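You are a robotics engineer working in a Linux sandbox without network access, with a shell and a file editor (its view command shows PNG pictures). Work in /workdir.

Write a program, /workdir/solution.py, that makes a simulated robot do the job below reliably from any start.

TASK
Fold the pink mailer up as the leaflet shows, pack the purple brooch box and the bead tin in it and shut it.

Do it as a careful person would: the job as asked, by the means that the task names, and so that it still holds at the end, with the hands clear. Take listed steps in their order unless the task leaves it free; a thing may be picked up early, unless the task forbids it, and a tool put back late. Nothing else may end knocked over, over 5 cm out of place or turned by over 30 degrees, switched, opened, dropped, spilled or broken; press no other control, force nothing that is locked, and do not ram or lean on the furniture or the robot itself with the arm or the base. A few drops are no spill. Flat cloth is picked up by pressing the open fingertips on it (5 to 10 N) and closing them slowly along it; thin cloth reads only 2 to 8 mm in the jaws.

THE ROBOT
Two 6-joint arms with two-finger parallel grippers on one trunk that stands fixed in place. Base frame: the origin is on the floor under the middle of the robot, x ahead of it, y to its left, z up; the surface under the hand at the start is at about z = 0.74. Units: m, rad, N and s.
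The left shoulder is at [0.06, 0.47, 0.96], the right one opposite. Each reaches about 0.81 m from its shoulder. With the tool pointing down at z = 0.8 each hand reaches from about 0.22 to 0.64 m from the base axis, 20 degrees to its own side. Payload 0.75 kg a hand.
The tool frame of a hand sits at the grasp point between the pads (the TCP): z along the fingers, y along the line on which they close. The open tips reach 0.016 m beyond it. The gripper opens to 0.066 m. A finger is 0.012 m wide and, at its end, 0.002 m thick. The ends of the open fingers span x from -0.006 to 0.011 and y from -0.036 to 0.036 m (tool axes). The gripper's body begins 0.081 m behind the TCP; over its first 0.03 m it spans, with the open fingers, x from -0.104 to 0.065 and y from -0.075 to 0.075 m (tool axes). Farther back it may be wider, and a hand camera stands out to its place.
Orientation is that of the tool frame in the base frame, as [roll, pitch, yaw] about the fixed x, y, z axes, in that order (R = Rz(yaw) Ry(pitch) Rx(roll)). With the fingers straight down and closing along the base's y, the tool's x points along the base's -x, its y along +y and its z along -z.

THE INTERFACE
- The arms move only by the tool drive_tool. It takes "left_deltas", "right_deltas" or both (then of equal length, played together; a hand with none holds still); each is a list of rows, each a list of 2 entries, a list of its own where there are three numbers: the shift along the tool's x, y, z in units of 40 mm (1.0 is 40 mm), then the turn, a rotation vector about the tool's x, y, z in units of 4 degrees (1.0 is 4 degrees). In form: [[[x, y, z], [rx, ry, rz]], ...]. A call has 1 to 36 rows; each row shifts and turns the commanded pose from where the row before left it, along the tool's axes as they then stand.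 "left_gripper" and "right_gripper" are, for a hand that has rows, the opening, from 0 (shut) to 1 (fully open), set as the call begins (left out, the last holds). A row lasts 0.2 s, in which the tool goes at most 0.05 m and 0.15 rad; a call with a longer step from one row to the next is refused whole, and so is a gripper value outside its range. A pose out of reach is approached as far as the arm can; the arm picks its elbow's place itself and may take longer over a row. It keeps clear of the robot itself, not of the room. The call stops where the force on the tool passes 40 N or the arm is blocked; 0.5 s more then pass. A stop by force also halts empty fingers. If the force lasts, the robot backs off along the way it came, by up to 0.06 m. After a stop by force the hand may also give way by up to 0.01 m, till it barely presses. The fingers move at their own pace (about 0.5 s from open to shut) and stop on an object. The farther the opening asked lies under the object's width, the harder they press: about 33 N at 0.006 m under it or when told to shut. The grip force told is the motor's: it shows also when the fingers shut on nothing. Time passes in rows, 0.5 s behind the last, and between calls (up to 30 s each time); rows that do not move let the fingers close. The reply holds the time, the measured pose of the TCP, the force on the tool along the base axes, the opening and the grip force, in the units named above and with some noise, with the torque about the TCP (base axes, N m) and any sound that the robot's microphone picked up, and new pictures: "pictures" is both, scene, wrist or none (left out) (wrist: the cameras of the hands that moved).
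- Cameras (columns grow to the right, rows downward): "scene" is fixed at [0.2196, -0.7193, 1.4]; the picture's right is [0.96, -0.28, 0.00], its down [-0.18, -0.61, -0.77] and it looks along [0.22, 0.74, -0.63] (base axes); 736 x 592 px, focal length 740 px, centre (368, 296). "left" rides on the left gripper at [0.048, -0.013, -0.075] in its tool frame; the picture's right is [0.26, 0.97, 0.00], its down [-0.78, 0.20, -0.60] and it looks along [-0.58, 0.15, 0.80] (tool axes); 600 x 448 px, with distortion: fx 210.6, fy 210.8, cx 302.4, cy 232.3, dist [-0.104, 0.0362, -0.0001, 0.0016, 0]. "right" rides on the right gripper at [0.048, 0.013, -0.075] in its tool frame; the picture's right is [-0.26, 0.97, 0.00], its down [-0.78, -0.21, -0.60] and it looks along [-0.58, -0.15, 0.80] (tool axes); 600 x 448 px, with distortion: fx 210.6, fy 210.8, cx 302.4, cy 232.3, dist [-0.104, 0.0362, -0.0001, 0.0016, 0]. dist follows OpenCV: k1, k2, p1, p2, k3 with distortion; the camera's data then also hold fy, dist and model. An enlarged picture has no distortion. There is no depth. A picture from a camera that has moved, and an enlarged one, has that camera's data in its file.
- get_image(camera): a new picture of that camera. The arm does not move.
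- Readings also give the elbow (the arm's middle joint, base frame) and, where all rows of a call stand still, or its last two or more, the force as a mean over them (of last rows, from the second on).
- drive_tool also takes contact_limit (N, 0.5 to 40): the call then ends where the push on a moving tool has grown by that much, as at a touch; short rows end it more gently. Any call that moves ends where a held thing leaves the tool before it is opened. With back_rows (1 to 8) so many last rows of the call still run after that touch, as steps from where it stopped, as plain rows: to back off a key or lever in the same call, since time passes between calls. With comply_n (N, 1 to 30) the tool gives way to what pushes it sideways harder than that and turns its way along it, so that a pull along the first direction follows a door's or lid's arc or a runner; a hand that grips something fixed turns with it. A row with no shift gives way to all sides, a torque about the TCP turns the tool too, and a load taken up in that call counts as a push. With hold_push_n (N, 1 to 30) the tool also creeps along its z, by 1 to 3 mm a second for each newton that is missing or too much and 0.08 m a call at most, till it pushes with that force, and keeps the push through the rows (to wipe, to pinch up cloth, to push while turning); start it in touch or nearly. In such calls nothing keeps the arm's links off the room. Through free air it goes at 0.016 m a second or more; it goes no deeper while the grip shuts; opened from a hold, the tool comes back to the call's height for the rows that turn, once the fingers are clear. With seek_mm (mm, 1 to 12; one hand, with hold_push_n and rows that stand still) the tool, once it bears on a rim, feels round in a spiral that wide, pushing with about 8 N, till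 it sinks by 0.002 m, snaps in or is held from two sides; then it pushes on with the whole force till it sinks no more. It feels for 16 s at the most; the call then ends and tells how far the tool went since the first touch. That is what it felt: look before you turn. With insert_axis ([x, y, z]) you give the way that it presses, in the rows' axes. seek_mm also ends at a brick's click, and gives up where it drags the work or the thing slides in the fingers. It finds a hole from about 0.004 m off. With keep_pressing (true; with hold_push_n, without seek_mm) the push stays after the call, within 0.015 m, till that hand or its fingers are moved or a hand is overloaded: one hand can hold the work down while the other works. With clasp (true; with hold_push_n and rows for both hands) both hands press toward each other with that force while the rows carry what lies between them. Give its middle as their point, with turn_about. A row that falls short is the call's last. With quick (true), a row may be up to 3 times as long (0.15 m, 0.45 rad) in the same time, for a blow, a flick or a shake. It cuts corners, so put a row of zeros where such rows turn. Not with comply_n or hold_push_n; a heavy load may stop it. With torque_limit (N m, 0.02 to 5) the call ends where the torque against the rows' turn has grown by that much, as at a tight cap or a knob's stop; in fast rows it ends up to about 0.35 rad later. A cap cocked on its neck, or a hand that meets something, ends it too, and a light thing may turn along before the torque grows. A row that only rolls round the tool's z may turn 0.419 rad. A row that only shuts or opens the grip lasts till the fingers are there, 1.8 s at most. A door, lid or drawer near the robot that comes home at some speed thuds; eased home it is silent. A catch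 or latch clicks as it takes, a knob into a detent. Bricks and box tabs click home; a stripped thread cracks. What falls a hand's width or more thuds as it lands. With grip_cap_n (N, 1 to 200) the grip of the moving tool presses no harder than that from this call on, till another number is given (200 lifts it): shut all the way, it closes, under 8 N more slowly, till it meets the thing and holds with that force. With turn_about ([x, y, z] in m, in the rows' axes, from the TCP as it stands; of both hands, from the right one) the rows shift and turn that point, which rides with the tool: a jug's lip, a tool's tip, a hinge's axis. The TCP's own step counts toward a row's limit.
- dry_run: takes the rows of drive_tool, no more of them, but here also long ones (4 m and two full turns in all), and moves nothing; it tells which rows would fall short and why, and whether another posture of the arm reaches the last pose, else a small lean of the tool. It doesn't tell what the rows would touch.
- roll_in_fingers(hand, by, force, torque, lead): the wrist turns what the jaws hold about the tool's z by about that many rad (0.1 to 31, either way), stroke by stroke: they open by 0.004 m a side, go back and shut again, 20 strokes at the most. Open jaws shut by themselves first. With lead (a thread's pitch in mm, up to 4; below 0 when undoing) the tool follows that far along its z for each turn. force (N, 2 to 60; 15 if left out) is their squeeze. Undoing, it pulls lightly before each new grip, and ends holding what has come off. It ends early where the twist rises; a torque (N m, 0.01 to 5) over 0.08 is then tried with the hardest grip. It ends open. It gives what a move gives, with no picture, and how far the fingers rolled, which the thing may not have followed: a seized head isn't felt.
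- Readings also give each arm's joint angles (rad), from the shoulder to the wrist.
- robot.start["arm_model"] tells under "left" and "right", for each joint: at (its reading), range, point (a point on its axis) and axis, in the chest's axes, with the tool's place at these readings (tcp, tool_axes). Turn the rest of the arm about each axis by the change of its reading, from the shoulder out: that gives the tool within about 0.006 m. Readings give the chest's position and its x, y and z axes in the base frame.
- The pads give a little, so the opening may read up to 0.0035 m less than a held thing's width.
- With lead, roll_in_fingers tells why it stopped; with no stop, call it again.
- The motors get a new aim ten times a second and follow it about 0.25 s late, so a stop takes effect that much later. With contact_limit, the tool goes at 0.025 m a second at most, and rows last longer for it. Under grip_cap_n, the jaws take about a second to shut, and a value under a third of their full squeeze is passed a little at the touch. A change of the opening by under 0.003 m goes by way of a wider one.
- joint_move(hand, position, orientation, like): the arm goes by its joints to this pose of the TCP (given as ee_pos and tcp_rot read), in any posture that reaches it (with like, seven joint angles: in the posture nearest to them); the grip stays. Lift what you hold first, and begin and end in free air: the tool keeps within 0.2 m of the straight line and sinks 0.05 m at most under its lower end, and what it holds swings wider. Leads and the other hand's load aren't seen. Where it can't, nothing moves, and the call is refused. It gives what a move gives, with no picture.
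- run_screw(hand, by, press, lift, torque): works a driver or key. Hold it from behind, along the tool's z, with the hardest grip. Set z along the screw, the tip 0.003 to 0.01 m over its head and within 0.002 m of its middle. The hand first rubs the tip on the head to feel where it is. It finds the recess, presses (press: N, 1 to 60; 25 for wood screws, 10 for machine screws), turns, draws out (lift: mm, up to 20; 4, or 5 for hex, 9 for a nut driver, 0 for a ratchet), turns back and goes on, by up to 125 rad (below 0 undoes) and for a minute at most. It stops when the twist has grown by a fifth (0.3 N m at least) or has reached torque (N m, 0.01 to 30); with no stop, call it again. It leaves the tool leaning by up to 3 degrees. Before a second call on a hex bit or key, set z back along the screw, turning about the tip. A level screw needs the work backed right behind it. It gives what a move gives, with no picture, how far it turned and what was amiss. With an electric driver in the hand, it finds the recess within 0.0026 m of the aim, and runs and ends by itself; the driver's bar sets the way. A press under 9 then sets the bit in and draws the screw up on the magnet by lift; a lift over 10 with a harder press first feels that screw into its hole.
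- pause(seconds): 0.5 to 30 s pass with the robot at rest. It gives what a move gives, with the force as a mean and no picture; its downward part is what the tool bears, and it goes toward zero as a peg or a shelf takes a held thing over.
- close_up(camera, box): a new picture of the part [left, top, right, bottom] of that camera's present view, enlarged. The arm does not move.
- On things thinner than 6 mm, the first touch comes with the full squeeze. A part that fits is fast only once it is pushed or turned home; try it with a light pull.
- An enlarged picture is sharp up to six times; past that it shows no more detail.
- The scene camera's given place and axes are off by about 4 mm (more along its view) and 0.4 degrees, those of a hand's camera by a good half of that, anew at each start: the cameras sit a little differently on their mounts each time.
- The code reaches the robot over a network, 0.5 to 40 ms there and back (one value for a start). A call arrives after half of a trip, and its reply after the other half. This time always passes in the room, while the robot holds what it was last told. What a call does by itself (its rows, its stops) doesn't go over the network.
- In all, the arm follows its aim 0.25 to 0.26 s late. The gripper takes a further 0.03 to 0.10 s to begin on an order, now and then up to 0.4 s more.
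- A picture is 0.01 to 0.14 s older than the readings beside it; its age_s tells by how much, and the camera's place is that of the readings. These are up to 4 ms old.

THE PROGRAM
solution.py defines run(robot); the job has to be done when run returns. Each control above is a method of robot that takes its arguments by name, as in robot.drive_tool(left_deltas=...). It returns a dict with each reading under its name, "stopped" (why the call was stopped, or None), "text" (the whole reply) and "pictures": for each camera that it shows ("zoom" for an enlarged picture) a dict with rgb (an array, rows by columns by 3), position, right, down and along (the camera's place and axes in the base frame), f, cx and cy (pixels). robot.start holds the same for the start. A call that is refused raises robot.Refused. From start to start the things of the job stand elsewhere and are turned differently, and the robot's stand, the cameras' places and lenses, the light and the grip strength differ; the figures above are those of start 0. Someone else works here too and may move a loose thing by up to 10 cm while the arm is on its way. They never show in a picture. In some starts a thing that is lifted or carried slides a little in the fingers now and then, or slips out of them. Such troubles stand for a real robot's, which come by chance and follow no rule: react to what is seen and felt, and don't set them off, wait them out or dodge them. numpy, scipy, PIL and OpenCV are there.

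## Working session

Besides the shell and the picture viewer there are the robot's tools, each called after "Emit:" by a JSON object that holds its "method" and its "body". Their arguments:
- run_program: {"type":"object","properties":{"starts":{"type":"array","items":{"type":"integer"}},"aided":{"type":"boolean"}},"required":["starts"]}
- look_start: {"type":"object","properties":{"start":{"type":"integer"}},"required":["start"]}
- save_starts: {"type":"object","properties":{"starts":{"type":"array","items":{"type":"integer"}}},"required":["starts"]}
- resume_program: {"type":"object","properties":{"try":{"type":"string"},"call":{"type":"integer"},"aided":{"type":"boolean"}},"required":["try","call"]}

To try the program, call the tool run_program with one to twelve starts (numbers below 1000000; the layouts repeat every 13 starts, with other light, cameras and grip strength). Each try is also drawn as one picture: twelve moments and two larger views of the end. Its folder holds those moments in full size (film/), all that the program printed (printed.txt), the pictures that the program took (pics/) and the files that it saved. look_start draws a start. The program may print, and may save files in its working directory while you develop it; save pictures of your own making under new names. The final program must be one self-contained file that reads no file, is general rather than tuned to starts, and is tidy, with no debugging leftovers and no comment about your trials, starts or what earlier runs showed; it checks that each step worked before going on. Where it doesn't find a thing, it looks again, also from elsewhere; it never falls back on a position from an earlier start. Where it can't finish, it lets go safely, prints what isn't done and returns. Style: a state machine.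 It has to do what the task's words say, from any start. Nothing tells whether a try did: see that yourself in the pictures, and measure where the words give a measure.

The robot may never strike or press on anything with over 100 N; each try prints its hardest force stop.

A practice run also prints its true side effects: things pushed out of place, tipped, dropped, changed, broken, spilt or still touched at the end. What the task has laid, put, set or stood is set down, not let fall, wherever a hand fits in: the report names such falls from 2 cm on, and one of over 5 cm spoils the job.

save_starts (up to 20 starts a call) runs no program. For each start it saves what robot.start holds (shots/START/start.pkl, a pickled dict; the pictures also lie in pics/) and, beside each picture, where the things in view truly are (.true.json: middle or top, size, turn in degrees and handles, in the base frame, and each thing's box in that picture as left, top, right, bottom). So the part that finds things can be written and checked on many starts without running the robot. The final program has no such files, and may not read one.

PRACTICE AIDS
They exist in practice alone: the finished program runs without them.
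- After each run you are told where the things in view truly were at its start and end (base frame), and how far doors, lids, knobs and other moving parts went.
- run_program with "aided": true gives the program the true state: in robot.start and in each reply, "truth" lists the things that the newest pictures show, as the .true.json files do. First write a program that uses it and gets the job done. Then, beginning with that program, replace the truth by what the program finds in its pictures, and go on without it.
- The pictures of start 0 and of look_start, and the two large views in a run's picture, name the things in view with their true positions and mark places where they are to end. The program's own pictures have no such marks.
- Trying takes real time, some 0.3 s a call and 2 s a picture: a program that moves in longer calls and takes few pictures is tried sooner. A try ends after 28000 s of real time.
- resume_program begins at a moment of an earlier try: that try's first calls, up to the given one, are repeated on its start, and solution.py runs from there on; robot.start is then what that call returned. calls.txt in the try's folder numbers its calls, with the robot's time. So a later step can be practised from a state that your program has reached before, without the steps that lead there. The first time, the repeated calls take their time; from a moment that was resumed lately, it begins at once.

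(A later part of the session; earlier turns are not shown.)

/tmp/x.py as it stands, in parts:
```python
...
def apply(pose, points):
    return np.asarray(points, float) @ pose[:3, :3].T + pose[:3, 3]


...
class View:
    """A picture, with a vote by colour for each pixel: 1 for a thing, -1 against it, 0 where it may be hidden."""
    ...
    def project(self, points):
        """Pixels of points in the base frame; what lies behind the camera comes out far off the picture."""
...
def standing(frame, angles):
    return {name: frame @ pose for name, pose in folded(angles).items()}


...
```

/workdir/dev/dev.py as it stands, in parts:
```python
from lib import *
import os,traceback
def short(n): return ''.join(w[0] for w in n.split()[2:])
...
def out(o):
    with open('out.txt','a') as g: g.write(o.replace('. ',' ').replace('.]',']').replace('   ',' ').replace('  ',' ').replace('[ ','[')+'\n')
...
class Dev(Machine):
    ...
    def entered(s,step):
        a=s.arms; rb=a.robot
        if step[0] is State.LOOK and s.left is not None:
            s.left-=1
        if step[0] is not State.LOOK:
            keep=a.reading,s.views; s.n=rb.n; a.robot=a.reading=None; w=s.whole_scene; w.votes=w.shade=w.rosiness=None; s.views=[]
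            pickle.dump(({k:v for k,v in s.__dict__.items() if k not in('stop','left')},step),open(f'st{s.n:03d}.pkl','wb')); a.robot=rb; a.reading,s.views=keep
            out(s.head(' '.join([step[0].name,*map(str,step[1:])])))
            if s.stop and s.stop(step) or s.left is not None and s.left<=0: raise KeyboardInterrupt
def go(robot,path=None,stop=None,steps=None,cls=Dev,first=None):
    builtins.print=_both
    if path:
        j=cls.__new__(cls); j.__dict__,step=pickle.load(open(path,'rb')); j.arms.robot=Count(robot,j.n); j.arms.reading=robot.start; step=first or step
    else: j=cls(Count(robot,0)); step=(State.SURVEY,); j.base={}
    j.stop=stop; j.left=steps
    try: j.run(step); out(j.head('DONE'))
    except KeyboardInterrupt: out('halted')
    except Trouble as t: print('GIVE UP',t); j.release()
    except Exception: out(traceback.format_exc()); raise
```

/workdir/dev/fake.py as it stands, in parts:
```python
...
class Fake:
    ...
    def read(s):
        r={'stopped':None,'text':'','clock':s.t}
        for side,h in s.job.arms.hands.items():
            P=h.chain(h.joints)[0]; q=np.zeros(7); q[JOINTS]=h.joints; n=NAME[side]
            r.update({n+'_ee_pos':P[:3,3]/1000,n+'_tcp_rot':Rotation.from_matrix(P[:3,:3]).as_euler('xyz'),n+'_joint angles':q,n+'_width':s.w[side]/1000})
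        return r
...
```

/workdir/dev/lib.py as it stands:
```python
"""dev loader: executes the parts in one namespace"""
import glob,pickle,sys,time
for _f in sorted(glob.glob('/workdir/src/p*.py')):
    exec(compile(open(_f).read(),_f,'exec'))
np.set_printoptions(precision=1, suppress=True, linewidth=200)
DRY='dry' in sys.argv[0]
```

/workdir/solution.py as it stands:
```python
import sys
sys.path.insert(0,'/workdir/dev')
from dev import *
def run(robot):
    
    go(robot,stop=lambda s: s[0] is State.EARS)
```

Emit:
{"method": "run_program", "body": {"starts": [0,1,3,8], "aided": true}}

```text
start 0: the program crashed; ended at 0 s after 0 calls; force stops 0; side effects: none; picture: runs/055_start0/film.png
truly, at the start (base frame, m): pink mailer middle [0.333, 0.057, 0.741], turned -123.0 degrees; purple brooch box middle [0.285, 0.367, 0.749], turned 43.0 degrees; pink mailer inside top [0.337, 0.055, 0.743], turned -123.0 degrees; bead tin middle [0.316, -0.266, 0.748], turned -38.0 degrees; pink mailer right back ear middle [0.343, -0.095, 0.741], turned to 0.0 degrees (shut 90.0, open 0.0); pink mailer left inner wall middle [0.44, 0.222, 0.741], turned to 0.0 degrees (shut 90.0, open 0.0); pink mailer left wall top middle [0.422, 0.194, 0.741], turned to 0.0 degrees (shut 90.0, open 0.0); pink mailer right outer wall middle [0.263, -0.051, 0.741], turned to 0.0 degrees (shut 90.0, open 0.0); pink mailer right wall top middle [0.245, -0.079, 0.741], turned to 0.0 degrees (shut 90.0, open 0.0); pink mailer left outer wall middle [0.404, 0.166, 0.741], turned to 0.0 degrees (shut 90.0, open 0.0); pink mailer right lid wing middle [0.428, -0.135, 0.741], turned to 0.0 degrees (shut 90.0, open 0.0); pink mailer back wall middle [0.411, 0.007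, 0.741], turned to -0.0 degrees (shut 90.0, open 0.0); pink mailer right inner wall middle [0.227, -0.107, 0.741], turned to 0.0 degrees (shut 90.0, open 0.0); pink mailer left front ear middle [0.324, 0.209, 0.741], turned to -0.0 degrees (shut 90.0, open 0.0); pink mailer lid middle [0.487, -0.042, 0.741], turned to -0.0 degrees (shut 90.0, open 0.0); pink mailer right front ear middle [0.191, 0.004, 0.741], turned to -0.0 degrees (shut 90.0, open 0.0)
truly, at the end (base frame, m): pink mailer middle [0.333, 0.057, 0.741], turned -123.0 degrees; purple brooch box middle [0.285, 0.367, 0.749], turned 43.0 degrees; pink mailer inside top [0.337, 0.055, 0.743], turned -123.0 degrees; bead tin middle [0.316, -0.266, 0.748], turned -38.0 degrees; pink mailer right back ear middle [0.343, -0.095, 0.741], turned to 0.0 degrees (shut 90.0, open 0.0); pink mailer left inner wall middle [0.44, 0.222, 0.741], turned to 0.0 degrees (shut 90.0, open 0.0); pink mailer left wall top middle [0.422, 0.194, 0.741], turned to 0.0 degrees (shut 90.0, open 0.0); pink mailer right outer wall middle [0.263, -0.051, 0.741], turned to 0.0 degrees (shut 90.0, open 0.0); pink mailer right wall top middle [0.245, -0.079, 0.741], turned to 0.0 degrees (shut 90.0, open 0.0); pink mailer left outer wall middle [0.404, 0.166, 0.741], turned to 0.0 degrees (shut 90.0, open 0.0); pink mailer right lid wing middle [0.428, -0.135, 0.741], turned to 0.0 degrees (shut 90.0, open 0.0); pink mailer back wall middle [0.411, 0.007, 0.741], turned to -0.0 degrees (shut 90.0, open 0.0); pink mailer right inner wall middle [0.227, -0.107, 0.741], turned to 0.0 degrees (shut 90.0, open 0.0); pink mailer left front ear middle [0.324, 0.209, 0.741], turned to -0.0 degrees (shut 90.0, open 0.0); pink mailer lid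 middle [0.487, -0.042, 0.741], turned to -0.0 degrees (shut 90.0, open 0.0); pink mailer right front ear middle [0.191, 0.004, 0.741], turned to -0.0 degrees (shut 90.0, open 0.0)
truly, parts that move: pink mailer right back ear turns from 90 (shut) to 0 (open) degrees: 0 at the start, 0 to 0 on the way, 0 at the end; pink mailer left inner wall turns from 90 (shut) to 0 (open) degrees: 0 at the start, 0 to 0 on the way, 0 at the end; pink mailer left wall top turns from 90 (shut) to 0 (open) degrees: 0 at the start, 0 to 0 on the way, 0 at the end; pink mailer right outer wall turns from 90 (shut) to 0 (open) degrees: 0 at the start, 0 to 0 on the way, 0 at the end; pink mailer right wall top turns from 90 (shut) to 0 (open) degrees: 0 at the start, 0 to 0 on the way, 0 at the end; pink mailer left outer wall turns from 90 (shut) to 0 (open) degrees: 0 at the start, 0 to 0 on the way, 0 at the end; pink mailer right lid wing turns from 90 (shut) to 0 (open) degrees: 0 at the start, 0 to 0 on the way, 0 at the end; pink mailer back wall turns from 90 (shut) to 0 (open) degrees: -0 at the start, -0 to -0 on the way, -0 at the end
Traceback (most recent call last):
  File "solution.py", line 6, in run
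    go(robot,stop=lambda s: s[0] is State.EARS)
    ~~^^^^^^^^^^^^^^^^^^^^^^^^^^^^^^^^^^^^^^^^^
  File "/workdir/dev/dev.py", line 92, in go
    try: j.run(step); out(j.head('DONE'))
         ~~~~~^^^^^^
  File "/workdir/src/p7_machine.py", line 121, in run
    step = self.act(*step)
  File "/workdir/src/p7_machine.py", line 106, in act
    {State.SURVEY: self.survey, State.CLEAR: self.park, State.SLIDE: self.slide_to,
    ~~~~~~~~~~~~~~~~~~~~~~~~~~~~~~~~~~~~~~~~~~~~~~~~~~~~~~~~~~~~~~~~~~~~~~~~~~~~~~~
  File "/workdir/src/p5_looks.py", line 41, in survey
    self.arms.frame = search_place(self.views, on_table(340, 50, -90), {}, 220, 60, 20)
                      ~~~~~~~~~~~~^^^^^^^^^^^^^^^^^^^^^^^^^^^^^^^^^^^^^^^^^^^^^^^^^^^^^
  File "/workdir/src/p3_sight.py", line 184, in search_place
    scores = sum(view.vote("mailer", trials).sum(1) for view in views)
  File "/workdir/src/p3_sight.py", line 184, in <genexpr>
    scores = sum(view.vote("mailer", trials).sum(1) for view in views)
                 ~~~~~~~~~^^^^^^^^^^^^^^^^^^
  File "/workdir/src/p3_sight.py", line 67, in vote
    return sample(self.votes[thing], self.project(points))
                  ~~~~~~~~~~^^^^^^^
TypeError: 'NoneType' object is not subscriptable

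start 1: the program crashed; ended at 0 s after 0 calls; force stops 0; side effects: none; picture: runs/055_start1/film.png
truly, at the start (base frame, m): pink mailer middle [0.315, 0.084, 0.741], turned -72.0 degrees; purple brooch box middle [0.475, 0.369, 0.749], turned -166.0 degrees; pink mailer inside top [0.319, 0.085, 0.743], turned -72.0 degrees; bead tin middle [0.326, -0.308, 0.748], turned -28.0 degrees; pink mailer left back ear middle [0.365, 0.228, 0.741], turned to 0.0 degrees (shut 90.0, open 0.0); pink mailer left outer wall middle [0.276, 0.207, 0.741], turned to 0.0 degrees (shut 90.0, open 0.0); pink mailer left wall top middle [0.266, 0.239, 0.741], turned to 0.0 degrees (shut 90.0, open 0.0); pink mailer left lid wing middle [0.457, 0.243, 0.741], turned to 0.0 degrees (shut 90.0, open 0.0); pink mailer back wall middle [0.403, 0.111, 0.741], turned to -0.0 degrees (shut 90.0, open 0.0); pink mailer left inner wall middle [0.256, 0.271, 0.741], turned to 0.0 degrees (shut 90.0, open 0.0); pink mailer right wall top middle [0.364, -0.072, 0.741], turned to 0.0 degrees (shut 90.0, open 0.0); pink mailer right inner wall middle [0.374, -0.103, 0.741], turned to 0.0 degrees (shut 90.0, open 0.0); pink mailer lid middle [0.489, 0.139, 0.741], turned to -0.0 degrees (shut 90.0, open 0.0); pink mailer right outer wall middle [0.354, -0.039, 0.741], turned to 0.0 degrees (shut 90.0, open 0.0); pink mailer right front ear middle [0.266, -0.06, 0.741], turned to -0.0 degrees (shut 90.0, open 0.0); pink mailer left front ear middle [0.192, 0.173, 0.741], turned to -0.0 degrees (shut 90.0, open 0.0)
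truly, at the end (base frame, m): pink mailer middle [0.315, 0.084, 0.741], turned -72.0 degrees; purple brooch box middle [0.475, 0.369, 0.749], turned -166.0 degrees; pink mailer inside top [0.319, 0.085, 0.743], turned -72.0 degrees; bead tin middle [0.326, -0.308, 0.748], turned -28.0 degrees; pink mailer left back ear middle [0.365, 0.228, 0.741], turned to 0.0 degrees (shut 90.0, open 0.0); pink mailer left outer wall middle [0.276, 0.207, 0.741], turned to 0.0 degrees (shut 90.0, open 0.0); pink mailer left wall top middle [0.266, 0.239, 0.741], turned to 0.0 degrees (shut 90.0, open 0.0); pink mailer left lid wing middle [0.457, 0.243, 0.741], turned to 0.0 degrees (shut 90.0, open 0.0); pink mailer back wall middle [0.403, 0.111, 0.741], turned to -0.0 degrees (shut 90.0, open 0.0); pink mailer left inner wall middle [0.256, 0.271, 0.741], turned to 0.0 degrees (shut 90.0, open 0.0); pink mailer right wall top middle [0.364, -0.072, 0.741], turned to 0.0 degrees (shut 90.0, open 0.0); pink mailer right inner wall middle [0.374, -0.103, 0.741], turned to 0.0 degrees (shut 90.0, open 0.0); pink mailer lid middle [0.489, 0.139, 0.741], turned to -0.0 degrees (shut 90.0, open 0.0); pink mailer right outer wall middle [0.354, -0.039, 0.741], turned to 0.0 degrees (shut 90.0, open 0.0); pink mailer right front ear middle [0.266, -0.06, 0.741], turned to -0.0 degrees (shut 90.0, open 0.0); pink mailer left front ear middle [0.192, 0.173, 0.741], turned to -0.0 degrees (shut 90.0, open 0.0)
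truly, parts that move: pink mailer left back ear turns from 90 (shut) to 0 (open) degrees: 0 at the start, 0 to 0 on the way, 0 at the end; pink mailer left outer wall turns from 90 (shut) to 0 (open) degrees: 0 at the start, 0 to 0 on the way, 0 at the end; pink mailer left wall top turns from 90 (shut) to 0 (open) degrees: 0 at the start, 0 to 0 on the way, 0 at the end; pink mailer left lid wing turns from 90 (shut) to 0 (open) degrees: 0 at the start, 0 to 0 on the way, 0 at the end; pink mailer back wall turns from 90 (shut) to 0 (open) degrees: -0 at the start, -0 to -0 on the way, -0 at the end; pink mailer left inner wall turns from 90 (shut) to 0 (open) degrees: 0 at the start, 0 to 0 on the way, 0 at the end; pink mailer right wall top turns from 90 (shut) to 0 (open) degrees: 0 at the start, 0 to 0 on the way, 0 at the end; pink mailer right inner wall turns from 90 (shut) to 0 (open) degrees: 0 at the start, 0 to 0 on the way, 0 at the end
Traceback (most recent call last):
  File "solution.py", line 6, in run
    go(robot,stop=lambda s: s[0] is State.EARS)
    ~~^^^^^^^^^^^^^^^^^^^^^^^^^^^^^^^^^^^^^^^^^
  File "/workdir/dev/dev.py", line 92, in go
    try: j.run(step); out(j.head('DONE'))
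         ~~~~~^^^^^^
  File "/workdir/src/p7_machine.py", line 121, in run
    step = self.act(*step)
  File "/workdir/src/p7_machine.py", line 106, in act
    {State.SURVEY: self.survey, State.CLEAR: self.park, State.SLIDE: self.slide_to,
    ~~~~~~~~~~~~~~~~~~~~~~~~~~~~~~~~~~~~~~~~~~~~~~~~~~~~~~~~~~~~~~~~~~~~~~~~~~~~~~~
  File "/workdir/src/p5_looks.py", line 41, in survey
    self.arms.frame = search_place(self.views, on_table(340, 50, -90), {}, 220, 60, 20)
                      ~~~~~~~~~~~~^^^^^^^^^^^^^^^^^^^^^^^^^^^^^^^^^^^^^^^^^^^^^^^^^^^^^
  File "/workdir/src/p3_sight.py", line 184, in search_place
    scores = sum(view.vote("mailer", trials).sum(1) for view in views)
  File "/workdir/src/p3_sight.py", line 184, in <genexpr>
    scores = sum(view.vote("mailer", trials).sum(1) for view in views)
                 ~~~~~~~~~^^^^^^^^^^^^^^^^^^
  File "/workdir/src/p3_sight.py", line 67, in vote
    return sample(self.votes[thing], self.project(points))
                  ~~~~~~~~~~^^^^^^^
TypeError: 'NoneType' object is not subscriptable

start 3: the program crashed; ended at 0 s after 0 calls; force stops 0; side effects: none; picture: runs/055_start3/film.png
truly, at the start (base frame, m): pink mailer middle [0.298, 0.054, 0.741], turned -85.0 degrees; purple brooch box middle [0.242, 0.352, 0.749], turned -39.0 degrees; pink mailer inside top [0.302, 0.055, 0.743], turned -85.0 degrees; bead tin middle [0.284, -0.28, 0.748], turned 73.0 degrees; pink mailer left back ear middle [0.378, 0.184, 0.741], turned to 0.0 degrees (shut 90.0, open 0.0); pink mailer right outer wall middle [0.31, -0.074, 0.741], turned to 0.0 degrees (shut 90.0, open 0.0); pink mailer right wall top middle [0.313, -0.108, 0.741], turned to 0.0 degrees (shut 90.0, open 0.0); pink mailer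 left outer wall middle [0.287, 0.183, 0.741], turned to 0.0 degrees (shut 90.0, open 0.0); pink mailer right back ear middle [0.4, -0.06, 0.741], turned to 0.0 degrees (shut 90.0, open 0.0); pink mailer left wall top middle [0.284, 0.216, 0.741], turned to 0.0 degrees (shut 90.0, open 0.0); pink mailer right inner wall middle [0.316, -0.141, 0.741], turned to 0.0 degrees (shut 90.0, open 0.0); pink mailer left lid wing middle [0.471, 0.18, 0.741], turned to 0.0 degrees (shut 90.0, open 0.0); pink mailer left inner wall middle [0.281, 0.25, 0.741], turned to 0.0 degrees (shut 90.0, open 0.0); pink mailer back wall middle [0.39, 0.062, 0.741], turned to -0.0 degrees (shut 90.0, open 0.0); pink mailer right front ear middle [0.219, -0.076, 0.741], turned to -0.0 degrees (shut 90.0, open 0.0); pink mailer lid middle [0.48, 0.071, 0.741], turned to -0.0 degrees (shut 90.0, open 0.0)
truly, at the end (base frame, m): pink mailer middle [0.298, 0.054, 0.741], turned -85.0 degrees; purple brooch box middle [0.242, 0.352, 0.749], turned -39.0 degrees; pink mailer inside top [0.302, 0.055, 0.743], turned -85.0 degrees; bead tin middle [0.284, -0.28, 0.748], turned 73.0 degrees; pink mailer left back ear middle [0.378, 0.184, 0.741], turned to 0.0 degrees (shut 90.0, open 0.0); pink mailer right outer wall middle [0.31, -0.074, 0.741], turned to 0.0 degrees (shut 90.0, open 0.0); pink mailer right wall top middle [0.313, -0.108, 0.741], turned to 0.0 degrees (shut 90.0, open 0.0); pink mailer left outer wall middle [0.287, 0.183, 0.741], turned to 0.0 degrees (shut 90.0, open 0.0); pink mailer right back ear middle [0.4, -0.06, 0.741], turned to 0.0 degrees (shut 90.0, open 0.0); pink mailer left wall top middle [0.284, 0.216, 0.741], turned to 0.0 degrees (shut 90.0, open 0.0);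 pink mailer right inner wall middle [0.316, -0.141, 0.741], turned to 0.0 degrees (shut 90.0, open 0.0); pink mailer left lid wing middle [0.471, 0.18, 0.741], turned to 0.0 degrees (shut 90.0, open 0.0); pink mailer left inner wall middle [0.281, 0.25, 0.741], turned to 0.0 degrees (shut 90.0, open 0.0); pink mailer back wall middle [0.39, 0.062, 0.741], turned to -0.0 degrees (shut 90.0, open 0.0); pink mailer right front ear middle [0.219, -0.076, 0.741], turned to -0.0 degrees (shut 90.0, open 0.0); pink mailer lid middle [0.48, 0.071, 0.741], turned to -0.0 degrees (shut 90.0, open 0.0)
truly, parts that move: pink mailer left back ear turns from 90 (shut) to 0 (open) degrees: 0 at the start, 0 to 0 on the way, 0 at the end; pink mailer right outer wall turns from 90 (shut) to 0 (open) degrees: 0 at the start, 0 to 0 on the way, 0 at the end; pink mailer right wall top turns from 90 (shut) to 0 (open) degrees: 0 at the start, 0 to 0 on the way, 0 at the end; pink mailer left outer wall turns from 90 (shut) to 0 (open) degrees: 0 at the start, 0 to 0 on the way, 0 at the end; pink mailer right back ear turns from 90 (shut) to 0 (open) degrees: 0 at the start, 0 to 0 on the way, 0 at the end; pink mailer left wall top turns from 90 (shut) to 0 (open) degrees: 0 at the start, 0 to 0 on the way, 0 at the end; pink mailer right inner wall turns from 90 (shut) to 0 (open) degrees: 0 at the start, 0 to 0 on the way, 0 at the end; pink mailer left lid wing turns from 90 (shut) to 0 (open) degrees: 0 at the start, 0 to 0 on the way, 0 at the end
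Traceback (most recent call last):
  File "solution.py", line 6, in run
    go(robot,stop=lambda s: s[0] is State.EARS)
    ~~^^^^^^^^^^^^^^^^^^^^^^^^^^^^^^^^^^^^^^^^^
  File "/workdir/dev/dev.py", line 92, in go
    try: j.run(step); out(j.head('DONE'))
         ~~~~~^^^^^^
  File "/workdir/src/p7_machine.py", line 121, in run
    step = self.act(*step)
  File "/workdir/src/p7_machine.py", line 106, in act
    {State.SURVEY: self.survey, State.CLEAR: self.park, State.SLIDE: self.slide_to,
    ~~~~~~~~~~~~~~~~~~~~~~~~~~~~~~~~~~~~~~~~~~~~~~~~~~~~~~~~~~~~~~~~~~~~~~~~~~~~~~~
  File "/workdir/src/p5_looks.py", line 41, in survey
    self.arms.frame = search_place(self.views, on_table(340, 50, -90), {}, 220, 60, 20)
                      ~~~~~~~~~~~~^^^^^^^^^^^^^^^^^^^^^^^^^^^^^^^^^^^^^^^^^^^^^^^^^^^^^
  File "/workdir/src/p3_sight.py", line 184, in search_place
    scores = sum(view.vote("mailer", trials).sum(1) for view in views)
  File "/workdir/src/p3_sight.py", line 184, in <genexpr>
    scores = sum(view.vote("mailer", trials).sum(1) for view in views)
                 ~~~~~~~~~^^^^^^^^^^^^^^^^^^
  File "/workdir/src/p3_sight.py", line 67, in vote
    return sample(self.votes[thing], self.project(points))
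                  ~~~~~~~~~~^^^^^^^
TypeError: 'NoneType' object is not subscriptable

start 8: the program crashed; ended at 0 s after 0 calls; force stops 0; side effects: none; picture: runs/055_start8/film.png
truly, at the start (base frame, m): pink mailer middle [0.348, 0.129, 0.741], turned -94.0 degrees; purple brooch box middle [0.313, 0.414, 0.749], turned -3.0 degrees; pink mailer inside top [0.352, 0.128, 0.743], turned -94.0 degrees; bead tin middle [0.401, -0.297, 0.748], turned 77.0 degrees; pink mailer right wall top middle [0.337, -0.034, 0.741], turned to 0.0 degrees (shut 90.0, open 0.0); pink mailer right outer wall middle [0.339, 0.0, 0.741], turned to 0.0 degrees (shut 90.0, open 0.0); pink mailer right inner wall middle [0.335, -0.067, 0.741], turned to 0.0 degrees (shut 90.0, open 0.0); pink mailer left back ear middle [0.446, 0.245, 0.741], turned to 0.0 degrees (shut 90.0, open 0.0); pink mailer right back ear middle [0.43, 0.001, 0.741], turned to 0.0 degrees (shut 90.0, open 0.0); pink mailer left inner wall middle [0.36, 0.324, 0.741], turned to 0.0 degrees (shut 90.0, open 0.0); pink mailer left wall top middle [0.358, 0.291, 0.741], turned to 0.0 degrees (shut 90.0, open 0.0); pink mailer right front ear middle [0.249, 0.012, 0.741], turned to -0.0 degrees (shut 90.0, open 0.0); pink mailer left lid wing middle [0.538, 0.226, 0.741], turned to 0.0 degrees (shut 90.0, open 0.0); pink mailer left outer wall middle [0.356, 0.257, 0.741], turned to 0.0 degrees (shut 90.0, open 0.0); pink mailer back wall middle [0.44, 0.123, 0.741], turned to -0.0 degrees (shut 90.0, open 0.0); pink mailer right lid wing middle [0.524, 0.007, 0.741], turned to 0.0 degrees (shut 90.0, open 0.0)
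truly, at the end (base frame, m): pink mailer middle [0.348, 0.129, 0.741], turned -94.0 degrees; purple brooch box middle [0.313, 0.414, 0.749], turned -3.0 degrees; pink mailer inside top [0.352, 0.128, 0.743], turned -94.0 degrees; bead tin middle [0.401, -0.297, 0.748], turned 77.0 degrees; pink mailer right wall top middle [0.337, -0.034, 0.741], turned to 0.0 degrees (shut 90.0, open 0.0); pink mailer right outer wall middle [0.339, 0.0, 0.741], turned to 0.0 degrees (shut 90.0, open 0.0); pink mailer right inner wall middle [0.335, -0.067, 0.741], turned to 0.0 degrees (shut 90.0, open 0.0); pink mailer left back ear middle [0.446, 0.245, 0.741], turned to 0.0 degrees (shut 90.0, open 0.0); pink mailer right back ear middle [0.43, 0.001, 0.741], turned to 0.0 degrees (shut 90.0, open 0.0); pink mailer left inner wall middle [0.36, 0.324, 0.741], turned to 0.0 degrees (shut 90.0, open 0.0); pink mailer left wall top middle [0.358, 0.291, 0.741], turned to 0.0 degrees (shut 90.0, open 0.0); pink mailer right front ear middle [0.249, 0.012, 0.741], turned to -0.0 degrees (shut 90.0, open 0.0); pink mailer left lid wing middle [0.538, 0.226, 0.741], turned to 0.0 degrees (shut 90.0, open 0.0); pink mailer left outer wall middle [0.356, 0.257, 0.741], turned to 0.0 degrees (shut 90.0, open 0.0); pink mailer back wall middle [0.44, 0.123, 0.741], turned to -0.0 degrees (shut 90.0, open 0.0); pink mailer right lid wing middle [0.524, 0.007, 0.741], turned to 0.0 degrees (shut 90.0, open 0.0)
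truly, parts that move: pink mailer right wall top turns from 90 (shut) to 0 (open) degrees: 0 at the start, 0 to 0 on the way, 0 at the end; pink mailer right outer wall turns from 90 (shut) to 0 (open) degrees: 0 at the start, 0 to 0 on the way, 0 at the end; pink mailer right inner wall turns from 90 (shut) to 0 (open) degrees: 0 at the start, 0 to 0 on the way, 0 at the end; pink mailer left back ear turns from 90 (shut) to 0 (open) degrees: 0 at the start, 0 to 0 on the way, 0 at the end; pink mailer right back ear turns from 90 (shut) to 0 (open) degrees: 0 at the start, 0 to 0 on the way, 0 at the end; pink mailer left inner wall turns from 90 (shut) to 0 (open) degrees: 0 at the start, 0 to 0 on the way, 0 at the end; pink mailer left wall top turns from 90 (shut) to 0 (open) degrees: 0 at the start, 0 to 0 on the way, 0 at the end; pink mailer right front ear turns from 90 (shut) to 0 (open) degrees: -0 at the start, -0 to -0 on the way, -0 at the end
Traceback (most recent call last):
  File "solution.py", line 6, in run
    go(robot,stop=lambda s: s[0] is State.EARS)
    ~~^^^^^^^^^^^^^^^^^^^^^^^^^^^^^^^^^^^^^^^^^
  File "/workdir/dev/dev.py", line 92, in go
    try: j.run(step); out(j.head('DONE'))
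         ~~~~~^^^^^^
  File "/workdir/src/p7_machine.py", line 121, in run
    step = self.act(*step)
  File "/workdir/src/p7_machine.py", line 106, in act
    {State.SURVEY: self.survey, State.CLEAR: self.park, State.SLIDE: self.slide_to,
    ~~~~~~~~~~~~~~~~~~~~~~~~~~~~~~~~~~~~~~~~~~~~~~~~~~~~~~~~~~~~~~~~~~~~~~~~~~~~~~~
  File "/workdir/src/p5_looks.py", line 41, in survey
    self.arms.frame = search_place(self.views, on_table(340, 50, -90), {}, 220, 60, 20)
                      ~~~~~~~~~~~~^^^^^^^^^^^^^^^^^^^^^^^^^^^^^^^^^^^^^^^^^^^^^^^^^^^^^
  File "/workdir/src/p3_sight.py", line 184, in search_place
    scores = sum(view.vote("mailer", trials).sum(1) for view in views)
  File "/workdir/src/p3_sight.py", line 184, in <genexpr>
    scores = sum(view.vote("mailer", trials).sum(1) for view in views)
                 ~~~~~~~~~^^^^^^^^^^^^^^^^^^
  File "/workdir/src/p3_sight.py", line 67, in vote
    return sample(self.votes[thing], self.project(points))
                  ~~~~~~~~~~^^^^^^^
TypeError: 'NoneType' object is not subscriptable
```

```bash
cd /workdir && python - <<'E'
p='dev/dev.py'; s=open(p).read()
s=s.replace("w=s.whole_scene; w.votes=w.shade=w.rosiness=None; s.views=[]","w=s.whole_scene=copy.copy(s.whole_scene); w.votes=w.shade=w.rosiness=None; s.views=[]")
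s=s.replace("import os,traceback","import os,traceback,copy")
s=s.replace("out(traceback.format_exc()); raise","out(traceback.format_exc())")
open(p,'w').write(s)
E
cat dev/fake.py; cat dev/dry.py
```

```text
from view import *
import view
class Fake:
    """follows the wanted joints exactly and reports what the hands come near"""
    def __init__(s): s.start=START; s.n=0; s.t=0; s.w={-1:66,1:66}; s.rows={-1:[],1:[]}; s.pts={}; s.out=[]
    def read(s):
        r={'stopped':None,'text':'','clock':s.t}
        for side,h in s.job.arms.hands.items():
            P=h.chain(h.joints)[0]; q=np.zeros(7); q[JOINTS]=h.joints; n=NAME[side]
            r.update({n+'_ee_pos':P[:3,3]/1000,n+'_tcp_rot':Rotation.from_matrix(P[:3,:3]).as_euler('xyz'),n+'_joint angles':q,n+'_width':s.w[side]/1000})
        return r
    def pause(s,seconds): s.t+=seconds; s.n+=1; return s.read()
    def drive_tool(s,**kw):
        s.n+=1; job=s.job; M=job.arms.frame; T={n:cKDTree(p) for n,p in panelpts(job.angles).items()}; near={}; n=0; Q={}
        def rec(k,d,lim=7):
            if d<lim: near[k]=min(d,near.get(k,99))
        for side in SIDES:
            rows=kw.get(NAME[side]+'_deltas',[]); n=max(n,len(rows))
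            if NAME[side]+'_gripper' in kw: s.w[side]=66*kw[NAME[side]+'_gripper']
            for a,b in rows:
                if np.linalg.norm(a)*40>50 or np.linalg.norm(b)*4>8.59: print('ROW TOO LONG',s.n,side,rows.index([a,b]),len(rows),np.array(a)*40,np.array(b)*4)
            Q[side]=s.rows[side]; s.rows[side]=[]
        HP={side:handpts(s.w[side]) for side in SIDES}
        for i in range(max(map(len,Q.values()))):
            W={}
            for side in SIDES:
                h=job.arms.hands[side]; q=Q[side][i] if Q[side] else h.joints; P=inverse(M)@h.pose(q); c='LR'[side>0]
                W[side]={k:apply(P,p) for k,p in HP[side].items()}
                if not Q[side]: continue
                rec(c+' pitch',np.degrees(abs(q[4])),18); rec(c+' limit',np.degrees(min((q-h.limits[:,0]).min(),(h.limits[:,1]-q).min())),6); rec(c+' elbow',np.degrees(q[2]),42)
                for k,p in W[side].items():
                    for nn,t in T.items():
                        if k=='finger' and abs(job.angles.get(nn,0))<3 and t.data[:,2].max()<4: continue
                        rec(f'{c}{k}/{nm(nn)}',t.query(p,distance_upper_bound=12)[0].min()-1.4)
                    if k!='finger': rec(f'{c}{k}/table',p[:,2].min())
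                    w_=apply(M,p); rec(f'{c}{k}/platform',np.hypot(np.maximum(w_[:,0]-178,0),np.maximum(w_[:,2]-833,0)).min(),12)
                    rec(f'{c}{k}/leaflet',(600+(w_[:,2]-740)*0.6-w_[:,0]).min(),10)
            rec('hands',cKDTree(np.vstack(list(W[-1].values()))).query(np.vstack(list(W[1].values())),distance_upper_bound=30)[0].min(),20)
        s.t+=0.2*n+0.5
        if near:
            f=sys._getframe(); L=[]
            while f:
                if 'p6_' in f.f_code.co_filename or 'p5_' in f.f_code.co_filename: L.append(f'{f.f_code.co_name}:{f.f_lineno}')
                f=f.f_back
            print(f'{s.t:.0f}s','>'.join(L[::-1][:2]),' '.join(f'{k}={v:.0f}' for k,v in near.items()))
        return s.read()
class Dry(Job):
    def note(s,tag,cams=None): pass
    def look(s,tag=''): pass
    def land(s,side,spot,axes,level,tip=TIP): super().land(side,spot,axes,level,tip); return level
    def draw(s,tag,**angles):
        a=s.arms; check(tag,{k:(a.wanted(k),a.robot.w[k]) for k in SIDES},{**s.angles,**angles.get('a',{})},a.frame[0,3],a.frame[1,3],out=a.robot.out)
def dry(x0,angles={}):
    f=Fake(); j=Dry(f); f.job=j; j.arms.frame=on_table(x0,0,-90); j.angles.update(angles)
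    for side,h in j.arms.hands.items():
        def row(q,F,h=h,side=side): f.rows[side].append(q); return Hand.aim_at(h,q,F)
        h.aim_at=row
    return j
import sys,json,runpy
sys.path.insert(0,'/workdir/dev')
import dev,fake
from fake import *
class D(Dry):
    def save(s,n): print('--',n,f'{s.arms.robot.t:.0f}s')
def begin(robot,path=None,cls=None):
    j=dry(304); j.__class__=D; f=j.arms.robot
    j.things={t['name']:t for t in json.load(open('/workdir/shots/11/pics/000_scene.true.json'))['things']}
    if path:
        o=pickle.load(open(path,'rb')); j.angles=o['angles']; j.arms.frame=o['arms'].frame
        for k in o:
            if k not in('arms','angles'): setattr(j,k,o[k])
        for s in SIDES: j.arms.hands[s].__dict__.update(o['arms'].hands[s].__dict__)
        j.arms.reading=f.read()
    global J; J=j
    return j
dev.begin=begin
try: runpy.run_path(sys.argv[1] if len(sys.argv)>1 else '/workdir/solution.py')['run'](None)
finally:
    if J.arms.robot.out: save(J.arms.robot.out)
print('total',round(J.arms.robot.t),'s',J.arms.robot.n,'calls')
```

Emit:
{"method": "run_program", "body": {"starts": [0], "aided": true}}

```text
start 0: the program ran to its end; ended at 112 s after 61 calls; force stops 0; side effects: none; picture: runs/056_start0/film.png
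truly, at the start (base frame, m): pink mailer middle [0.333, 0.057, 0.741], turned -123.0 degrees; purple brooch box middle [0.285, 0.367, 0.749], turned 43.0 degrees; pink mailer inside top [0.337, 0.055, 0.743], turned -123.0 degrees; bead tin middle [0.316, -0.266, 0.748], turned -38.0 degrees; pink mailer right back ear middle [0.343, -0.095, 0.741], turned to 0.0 degrees (shut 90.0, open 0.0); pink mailer left inner wall middle [0.44, 0.222, 0.741], turned to 0.0 degrees (shut 90.0, open 0.0); pink mailer left wall top middle [0.422, 0.194, 0.741], turned to 0.0 degrees (shut 90.0, open 0.0); pink mailer right outer wall middle [0.263, -0.051, 0.741], turned to 0.0 degrees (shut 90.0, open 0.0); pink mailer right wall top middle [0.245, -0.079, 0.741], turned to 0.0 degrees (shut 90.0, open 0.0); pink mailer left outer wall middle [0.404, 0.166, 0.741], turned to 0.0 degrees (shut 90.0, open 0.0); pink mailer right lid wing middle [0.428, -0.135, 0.741], turned to 0.0 degrees (shut 90.0, open 0.0); pink mailer back wall middle [0.411, 0.007, 0.741], turned to -0.0 degrees (shut 90.0, open 0.0); pink mailer right inner wall middle [0.227, -0.107, 0.741], turned to 0.0 degrees (shut 90.0, open 0.0); pink mailer left front ear middle [0.324, 0.209, 0.741], turned to -0.0 degrees (shut 90.0, open 0.0); pink mailer lid middle [0.487, -0.042, 0.741], turned to -0.0 degrees (shut 90.0, open 0.0); pink mailer right front ear middle [0.191, 0.004, 0.741], turned to -0.0 degrees (shut 90.0, open 0.0)
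truly, at the end (base frame, m): pink mailer middle [0.333, 0.057, 0.741], turned -123.0 degrees; purple brooch box middle [0.402, 0.392, 0.749], turned -1.0 degrees; pink mailer inside top [0.337, 0.055, 0.743], turned -123.0 degrees; bead tin middle [0.4, -0.393, 0.748], turned -1.0 degrees; pink mailer right wall top middle [0.245, -0.079, 0.741], turned to 0.0 degrees (shut 90.0, open 0.0); pink mailer right inner wall middle [0.227, -0.107, 0.741], turned to 0.0 degrees (shut 90.0, open 0.0); pink mailer right outer wall middle [0.263, -0.051, 0.741], turned to 0.0 degrees (shut 90.0, open 0.0); pink mailer front wall middle [0.256, 0.107, 0.741], turned to 0.0 degrees (shut 90.0, open 0.0); pink mailer left front ear middle [0.324, 0.209, 0.741], turned to -0.0 degrees (shut 90.0, open 0.0); pink mailer right front ear middle [0.191, 0.004, 0.741], turned to -0.0 degrees (shut 90.0, open 0.0); pink mailer right back ear middle [0.343, -0.095, 0.741], turned to 0.0 degrees (shut 90.0, open 0.0); pink mailer left outer wall middle [0.404, 0.166, 0.741], turned to 0.0 degrees (shut 90.0, open 0.0); pink mailer left wall top middle [0.422, 0.194, 0.741], turned to 0.0 degrees (shut 90.0, open 0.0); pink mailer left inner wall middle [0.44, 0.222, 0.741], turned to 0.0 degrees (shut 90.0, open 0.0); pink mailer right lid wing middle [0.428, -0.135, 0.741], turned to 0.0 degrees (shut 90.0, open 0.0); pink mailer back wall middle [0.411, 0.007, 0.741], turned to -0.0 degrees (shut 90.0, open 0.0)
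truly, parts that move: pink mailer right back ear turns from 90 (shut) to 0 (open) degrees: 0 at the start, 0 to 0 on the way, 0 at the end; pink mailer left inner wall turns from 90 (shut) to 0 (open) degrees: 0 at the start, 0 to 0 on the way, 0 at the end; pink mailer left wall top turns from 90 (shut) to 0 (open) degrees: 0 at the start, 0 to 0 on the way, 0 at the end; pink mailer right outer wall turns from 90 (shut) to 0 (open) degrees: 0 at the start, 0 to 0 on the way, 0 at the end; pink mailer right wall top turns from 90 (shut) to 0 (open) degrees: 0 at the start, 0 to 0 on the way, 0 at the end; pink mailer left outer wall turns from 90 (shut) to 0 (open) degrees: 0 at the start, 0 to 0 on the way, 0 at the end; pink mailer right lid wing turns from 90 (shut) to 0 (open) degrees: 0 at the start, 0 to 0 on the way, 0 at the end; pink mailer back wall turns from 90 (shut) to 0 (open) degrees: -0 at the start, -0 to -0 on the way, -0 at the end
```

```bash
cd /workdir; cat runs/056_start0/out.txt
```

```text
[0 0s] SURVEY
 [31 50s] survey minshare 0.76 D[-2.4 1.8 0.3] [-0.6 -0.1 -0.4 2.3 2.1 3.6][3.2 4.6 -1.8] [-0.5 -0.1 -0.1 2.9 -2.6 -1.2][-9.3 -1.6 -1.2]
 [35 57s] look [330 59 -123] q88 err[0.1 0.4 0.1] rbe=117(0!)
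[35 57s] CLEAR brooch box
 [37 67s] hover brooch box 0.88 [283 369 134] err[2.2 0.5 0.7]
 [48 84s] look [330 59 -123] q93 err[-0 0.4 0.1] rbe=-2
[48 84s] CLEAR bead tin
 [50 94s] hover bead tin 0.91 [315 -265 52] err[-0.5 -0.7 -0.3]
 [61 111s] look [330 59 -123] q85 err[0.1 0.4 0 ] rbe=103(0!)
[61 111s] SLIDE 298
Traceback (most recent call last):
 File "/workdir/dev/dev.py", line 92, in go
 try: j.run(step); out(j.head('DONE'))
  ~~~~~^^^^^^
 File "/workdir/src/p7_machine.py", line 121, in run
 step = self.act(*step)
 File "/workdir/src/p7_machine.py", line 106, in act
 {State.SURVEY: self.survey, State.CLEAR: self.park, State.SLIDE: self.slide_to,
 ~~~~~~~~~~~~~~~~~~~~~~~~~~~~~~~~~~~~~~~~~~~~~~~~~~~~~~~~~~~~~~~~~~~~~~~~~~~~~~~
 File "/workdir/src/p6_steps.py", line 23, in slide_to
 spots = [(190, 0), (190, 45)] + [(135, 90), (120, 198)] * (self.angles["back"] < 10)
      ~~~~~~~~~~~~~~~~~~~~~~~~^~~~~~~~~~~~~~~~~~~~~~~~~~~~
TypeError: can't multiply sequence by non-int of type 'numpy.bool'
```

```bash
cd /workdir && sed -i 's/\[(135, 90), (120, 198)\] \* (self.angles\["back"\] < 10)/([(135, 90), (120, 198)] if self.angles["back"] < 10 else [])/' src/p6_steps.py && cat > dev/lk.py <<'E'
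"""offline look tools"""
from dev import *
def load(f):
    d=pickle.load(open(f,'rb')); cams={c.name:c for c in d['cams']}; Vs=[]; ims=[]
    for name,p in d['shots']:
        p={**p,'rgb':cv2.imdecode(p['rgb'],1)}; Vs.append(View(cams[name],p)); ims.append(p['rgb'])
    return d,Vs,ims
def draw(Vs,ims,frame,angles,votes=False,W=640):
    o=[]
    for v,im in zip(Vs,ims):
        im=im[...,::-1].copy()
        if votes: im=cv2.cvtColor(np.uint8(127+127*np.clip(v.votes[votes],-1,1)),cv2.COLOR_GRAY2BGR)
        if frame is not None:
          for n,P in standing(frame,angles).items():
            for p in v.project(apply(P,RIMS[n][:,:3]+Z*1.4)): cv2.circle(im,tuple(np.int32(np.clip(p,-9,2000)*8)),6,(0,200,0),-1,cv2.LINE_AA,3)
        o.append(cv2.resize(im,(W,int(W*0.78)),interpolation=cv2.INTER_AREA))
    return np.hstack(o)
if __name__=='__main__':
    rows=[]
    for f in sys.argv[1:]:
        if f=='v': rows.append(draw(Vs[-3:],ims[-3:],None,None,'mailer')); continue
        d,Vs,ims=load(f); rows.append(draw(Vs[-3:],ims[-3:],*d['fit']))
    cv2.imwrite('/workdir/v/o.jpg',np.vstack(rows))
E
python dev/lk.py runs/056_start0/look035.pkl v
```

```text
(no output)
```

View /workdir/v/o.jpg

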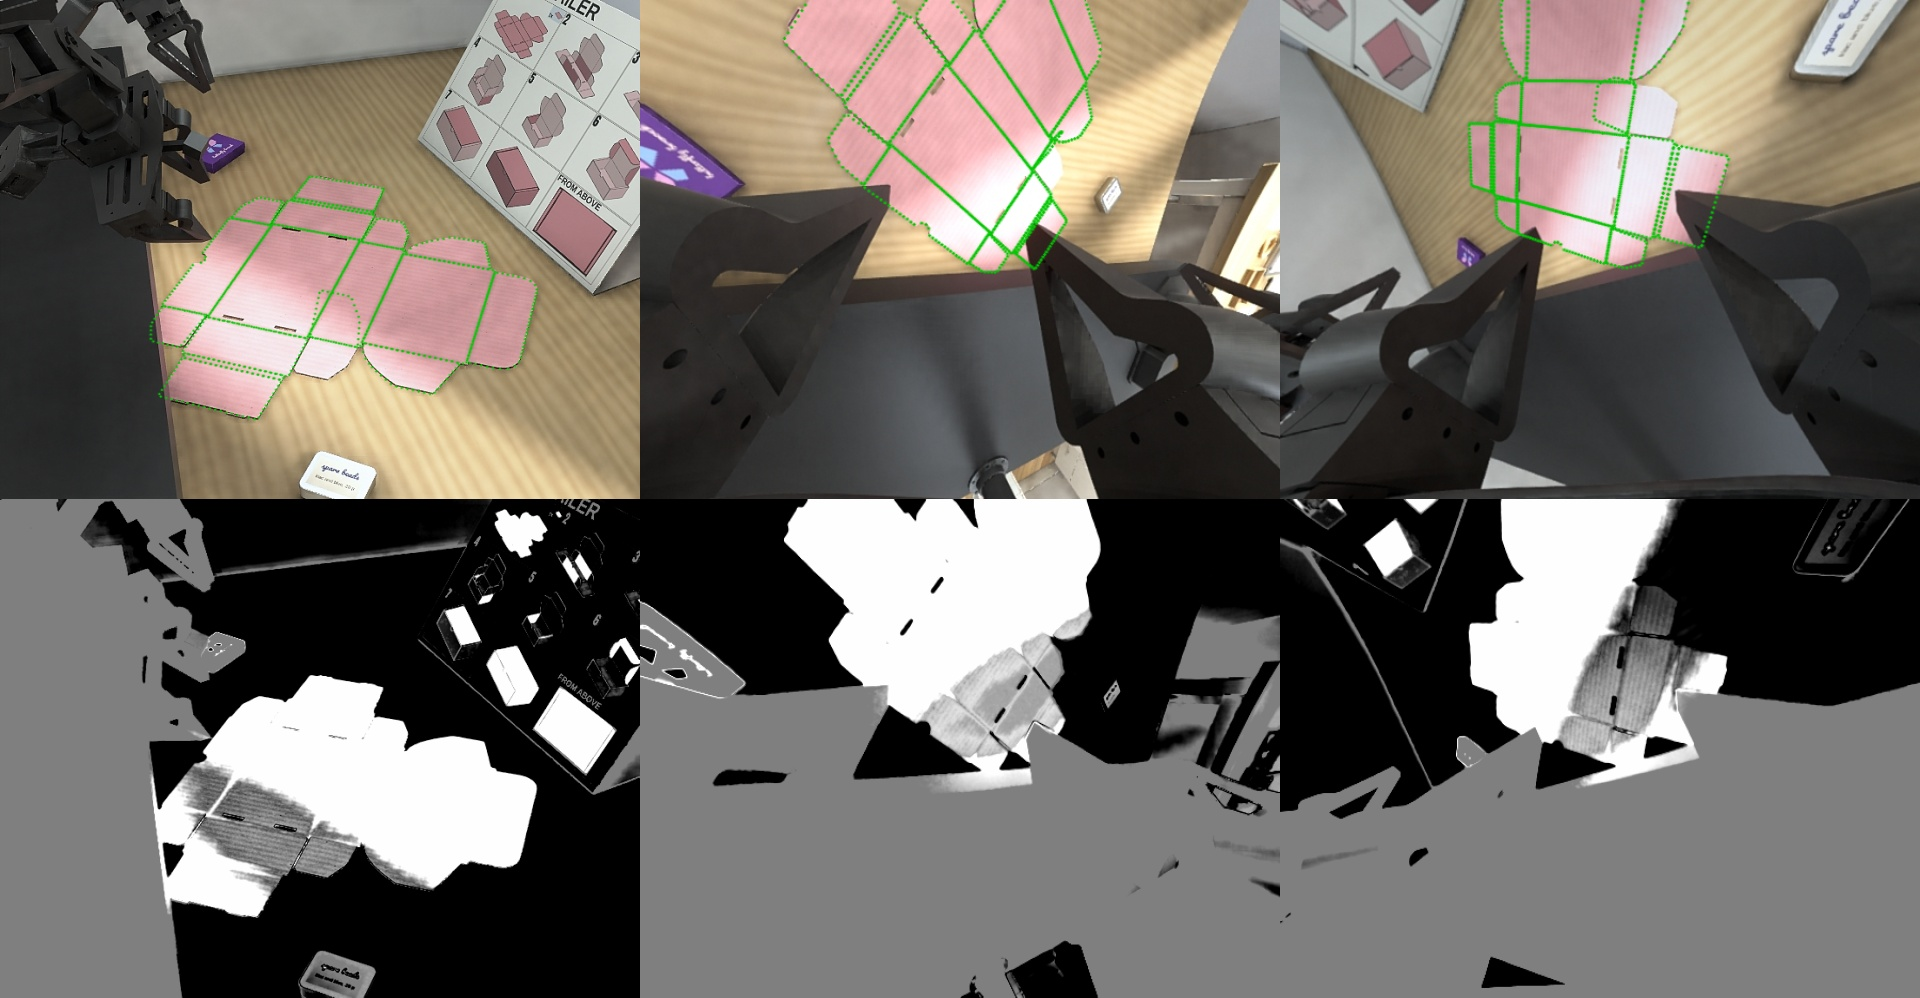

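```bash
cd /workdir && cat > dev/d2.py <<'E'
from lk import *
d,Vs,ims=load('/workdir/runs/056_start0/look035.pkl')
def px(i,x,y):
    im=ims[i]; h,w=im.shape[:2]; X,Y=int((x-640*i)*w/640),int(y*h/499); return im[Y-2:Y+3,X-2:X+3].reshape(-1,3).mean(0).round()
for n,i,x,y in [('ear',0,325,360),('outer',0,250,350),('pink',0,330,270),('wood sun',0,290,400),('wood',0,450,450),('tin',0,315,470),('leaflet',0,450,120),('wall',0,300,40),('Lear',1,1050,160),('Lfloor',1,990,180),('Lwood',1,1080,170),('Lpink',1,900,80),('Ltin',1,1110,195),('Rear',2,1655,105),('Router',2,1645,170),('Rpink',2,1560,150),('Rwood',2,1700,110),('Rtin',2,1830,50),('Rwall',2,1330,230)]: print(n,px(i,x,y))
E
python dev/d2.py
```

```text
ear [246. 231. 235.]
outer [246. 228. 233.]
pink [210. 156. 160.]
wood sun [226. 201. 153.]
wood [233. 211. 162.]
tin [239. 240. 230.]
leaflet [125.  95.  97.]
wall [147. 148. 143.]
Lear [255. 255. 255.]
Lfloor [255. 245. 250.]
Lwood [253. 235. 182.]
Lpink [243. 178. 182.]
Ltin [240. 240. 244.]
Rear [231. 229. 237.]
Router [239. 236. 245.]
Rpink [219. 166. 173.]
Rwood [227. 212. 171.]
Rtin [138. 145. 169.]
Rwall [173. 174. 173.]
```

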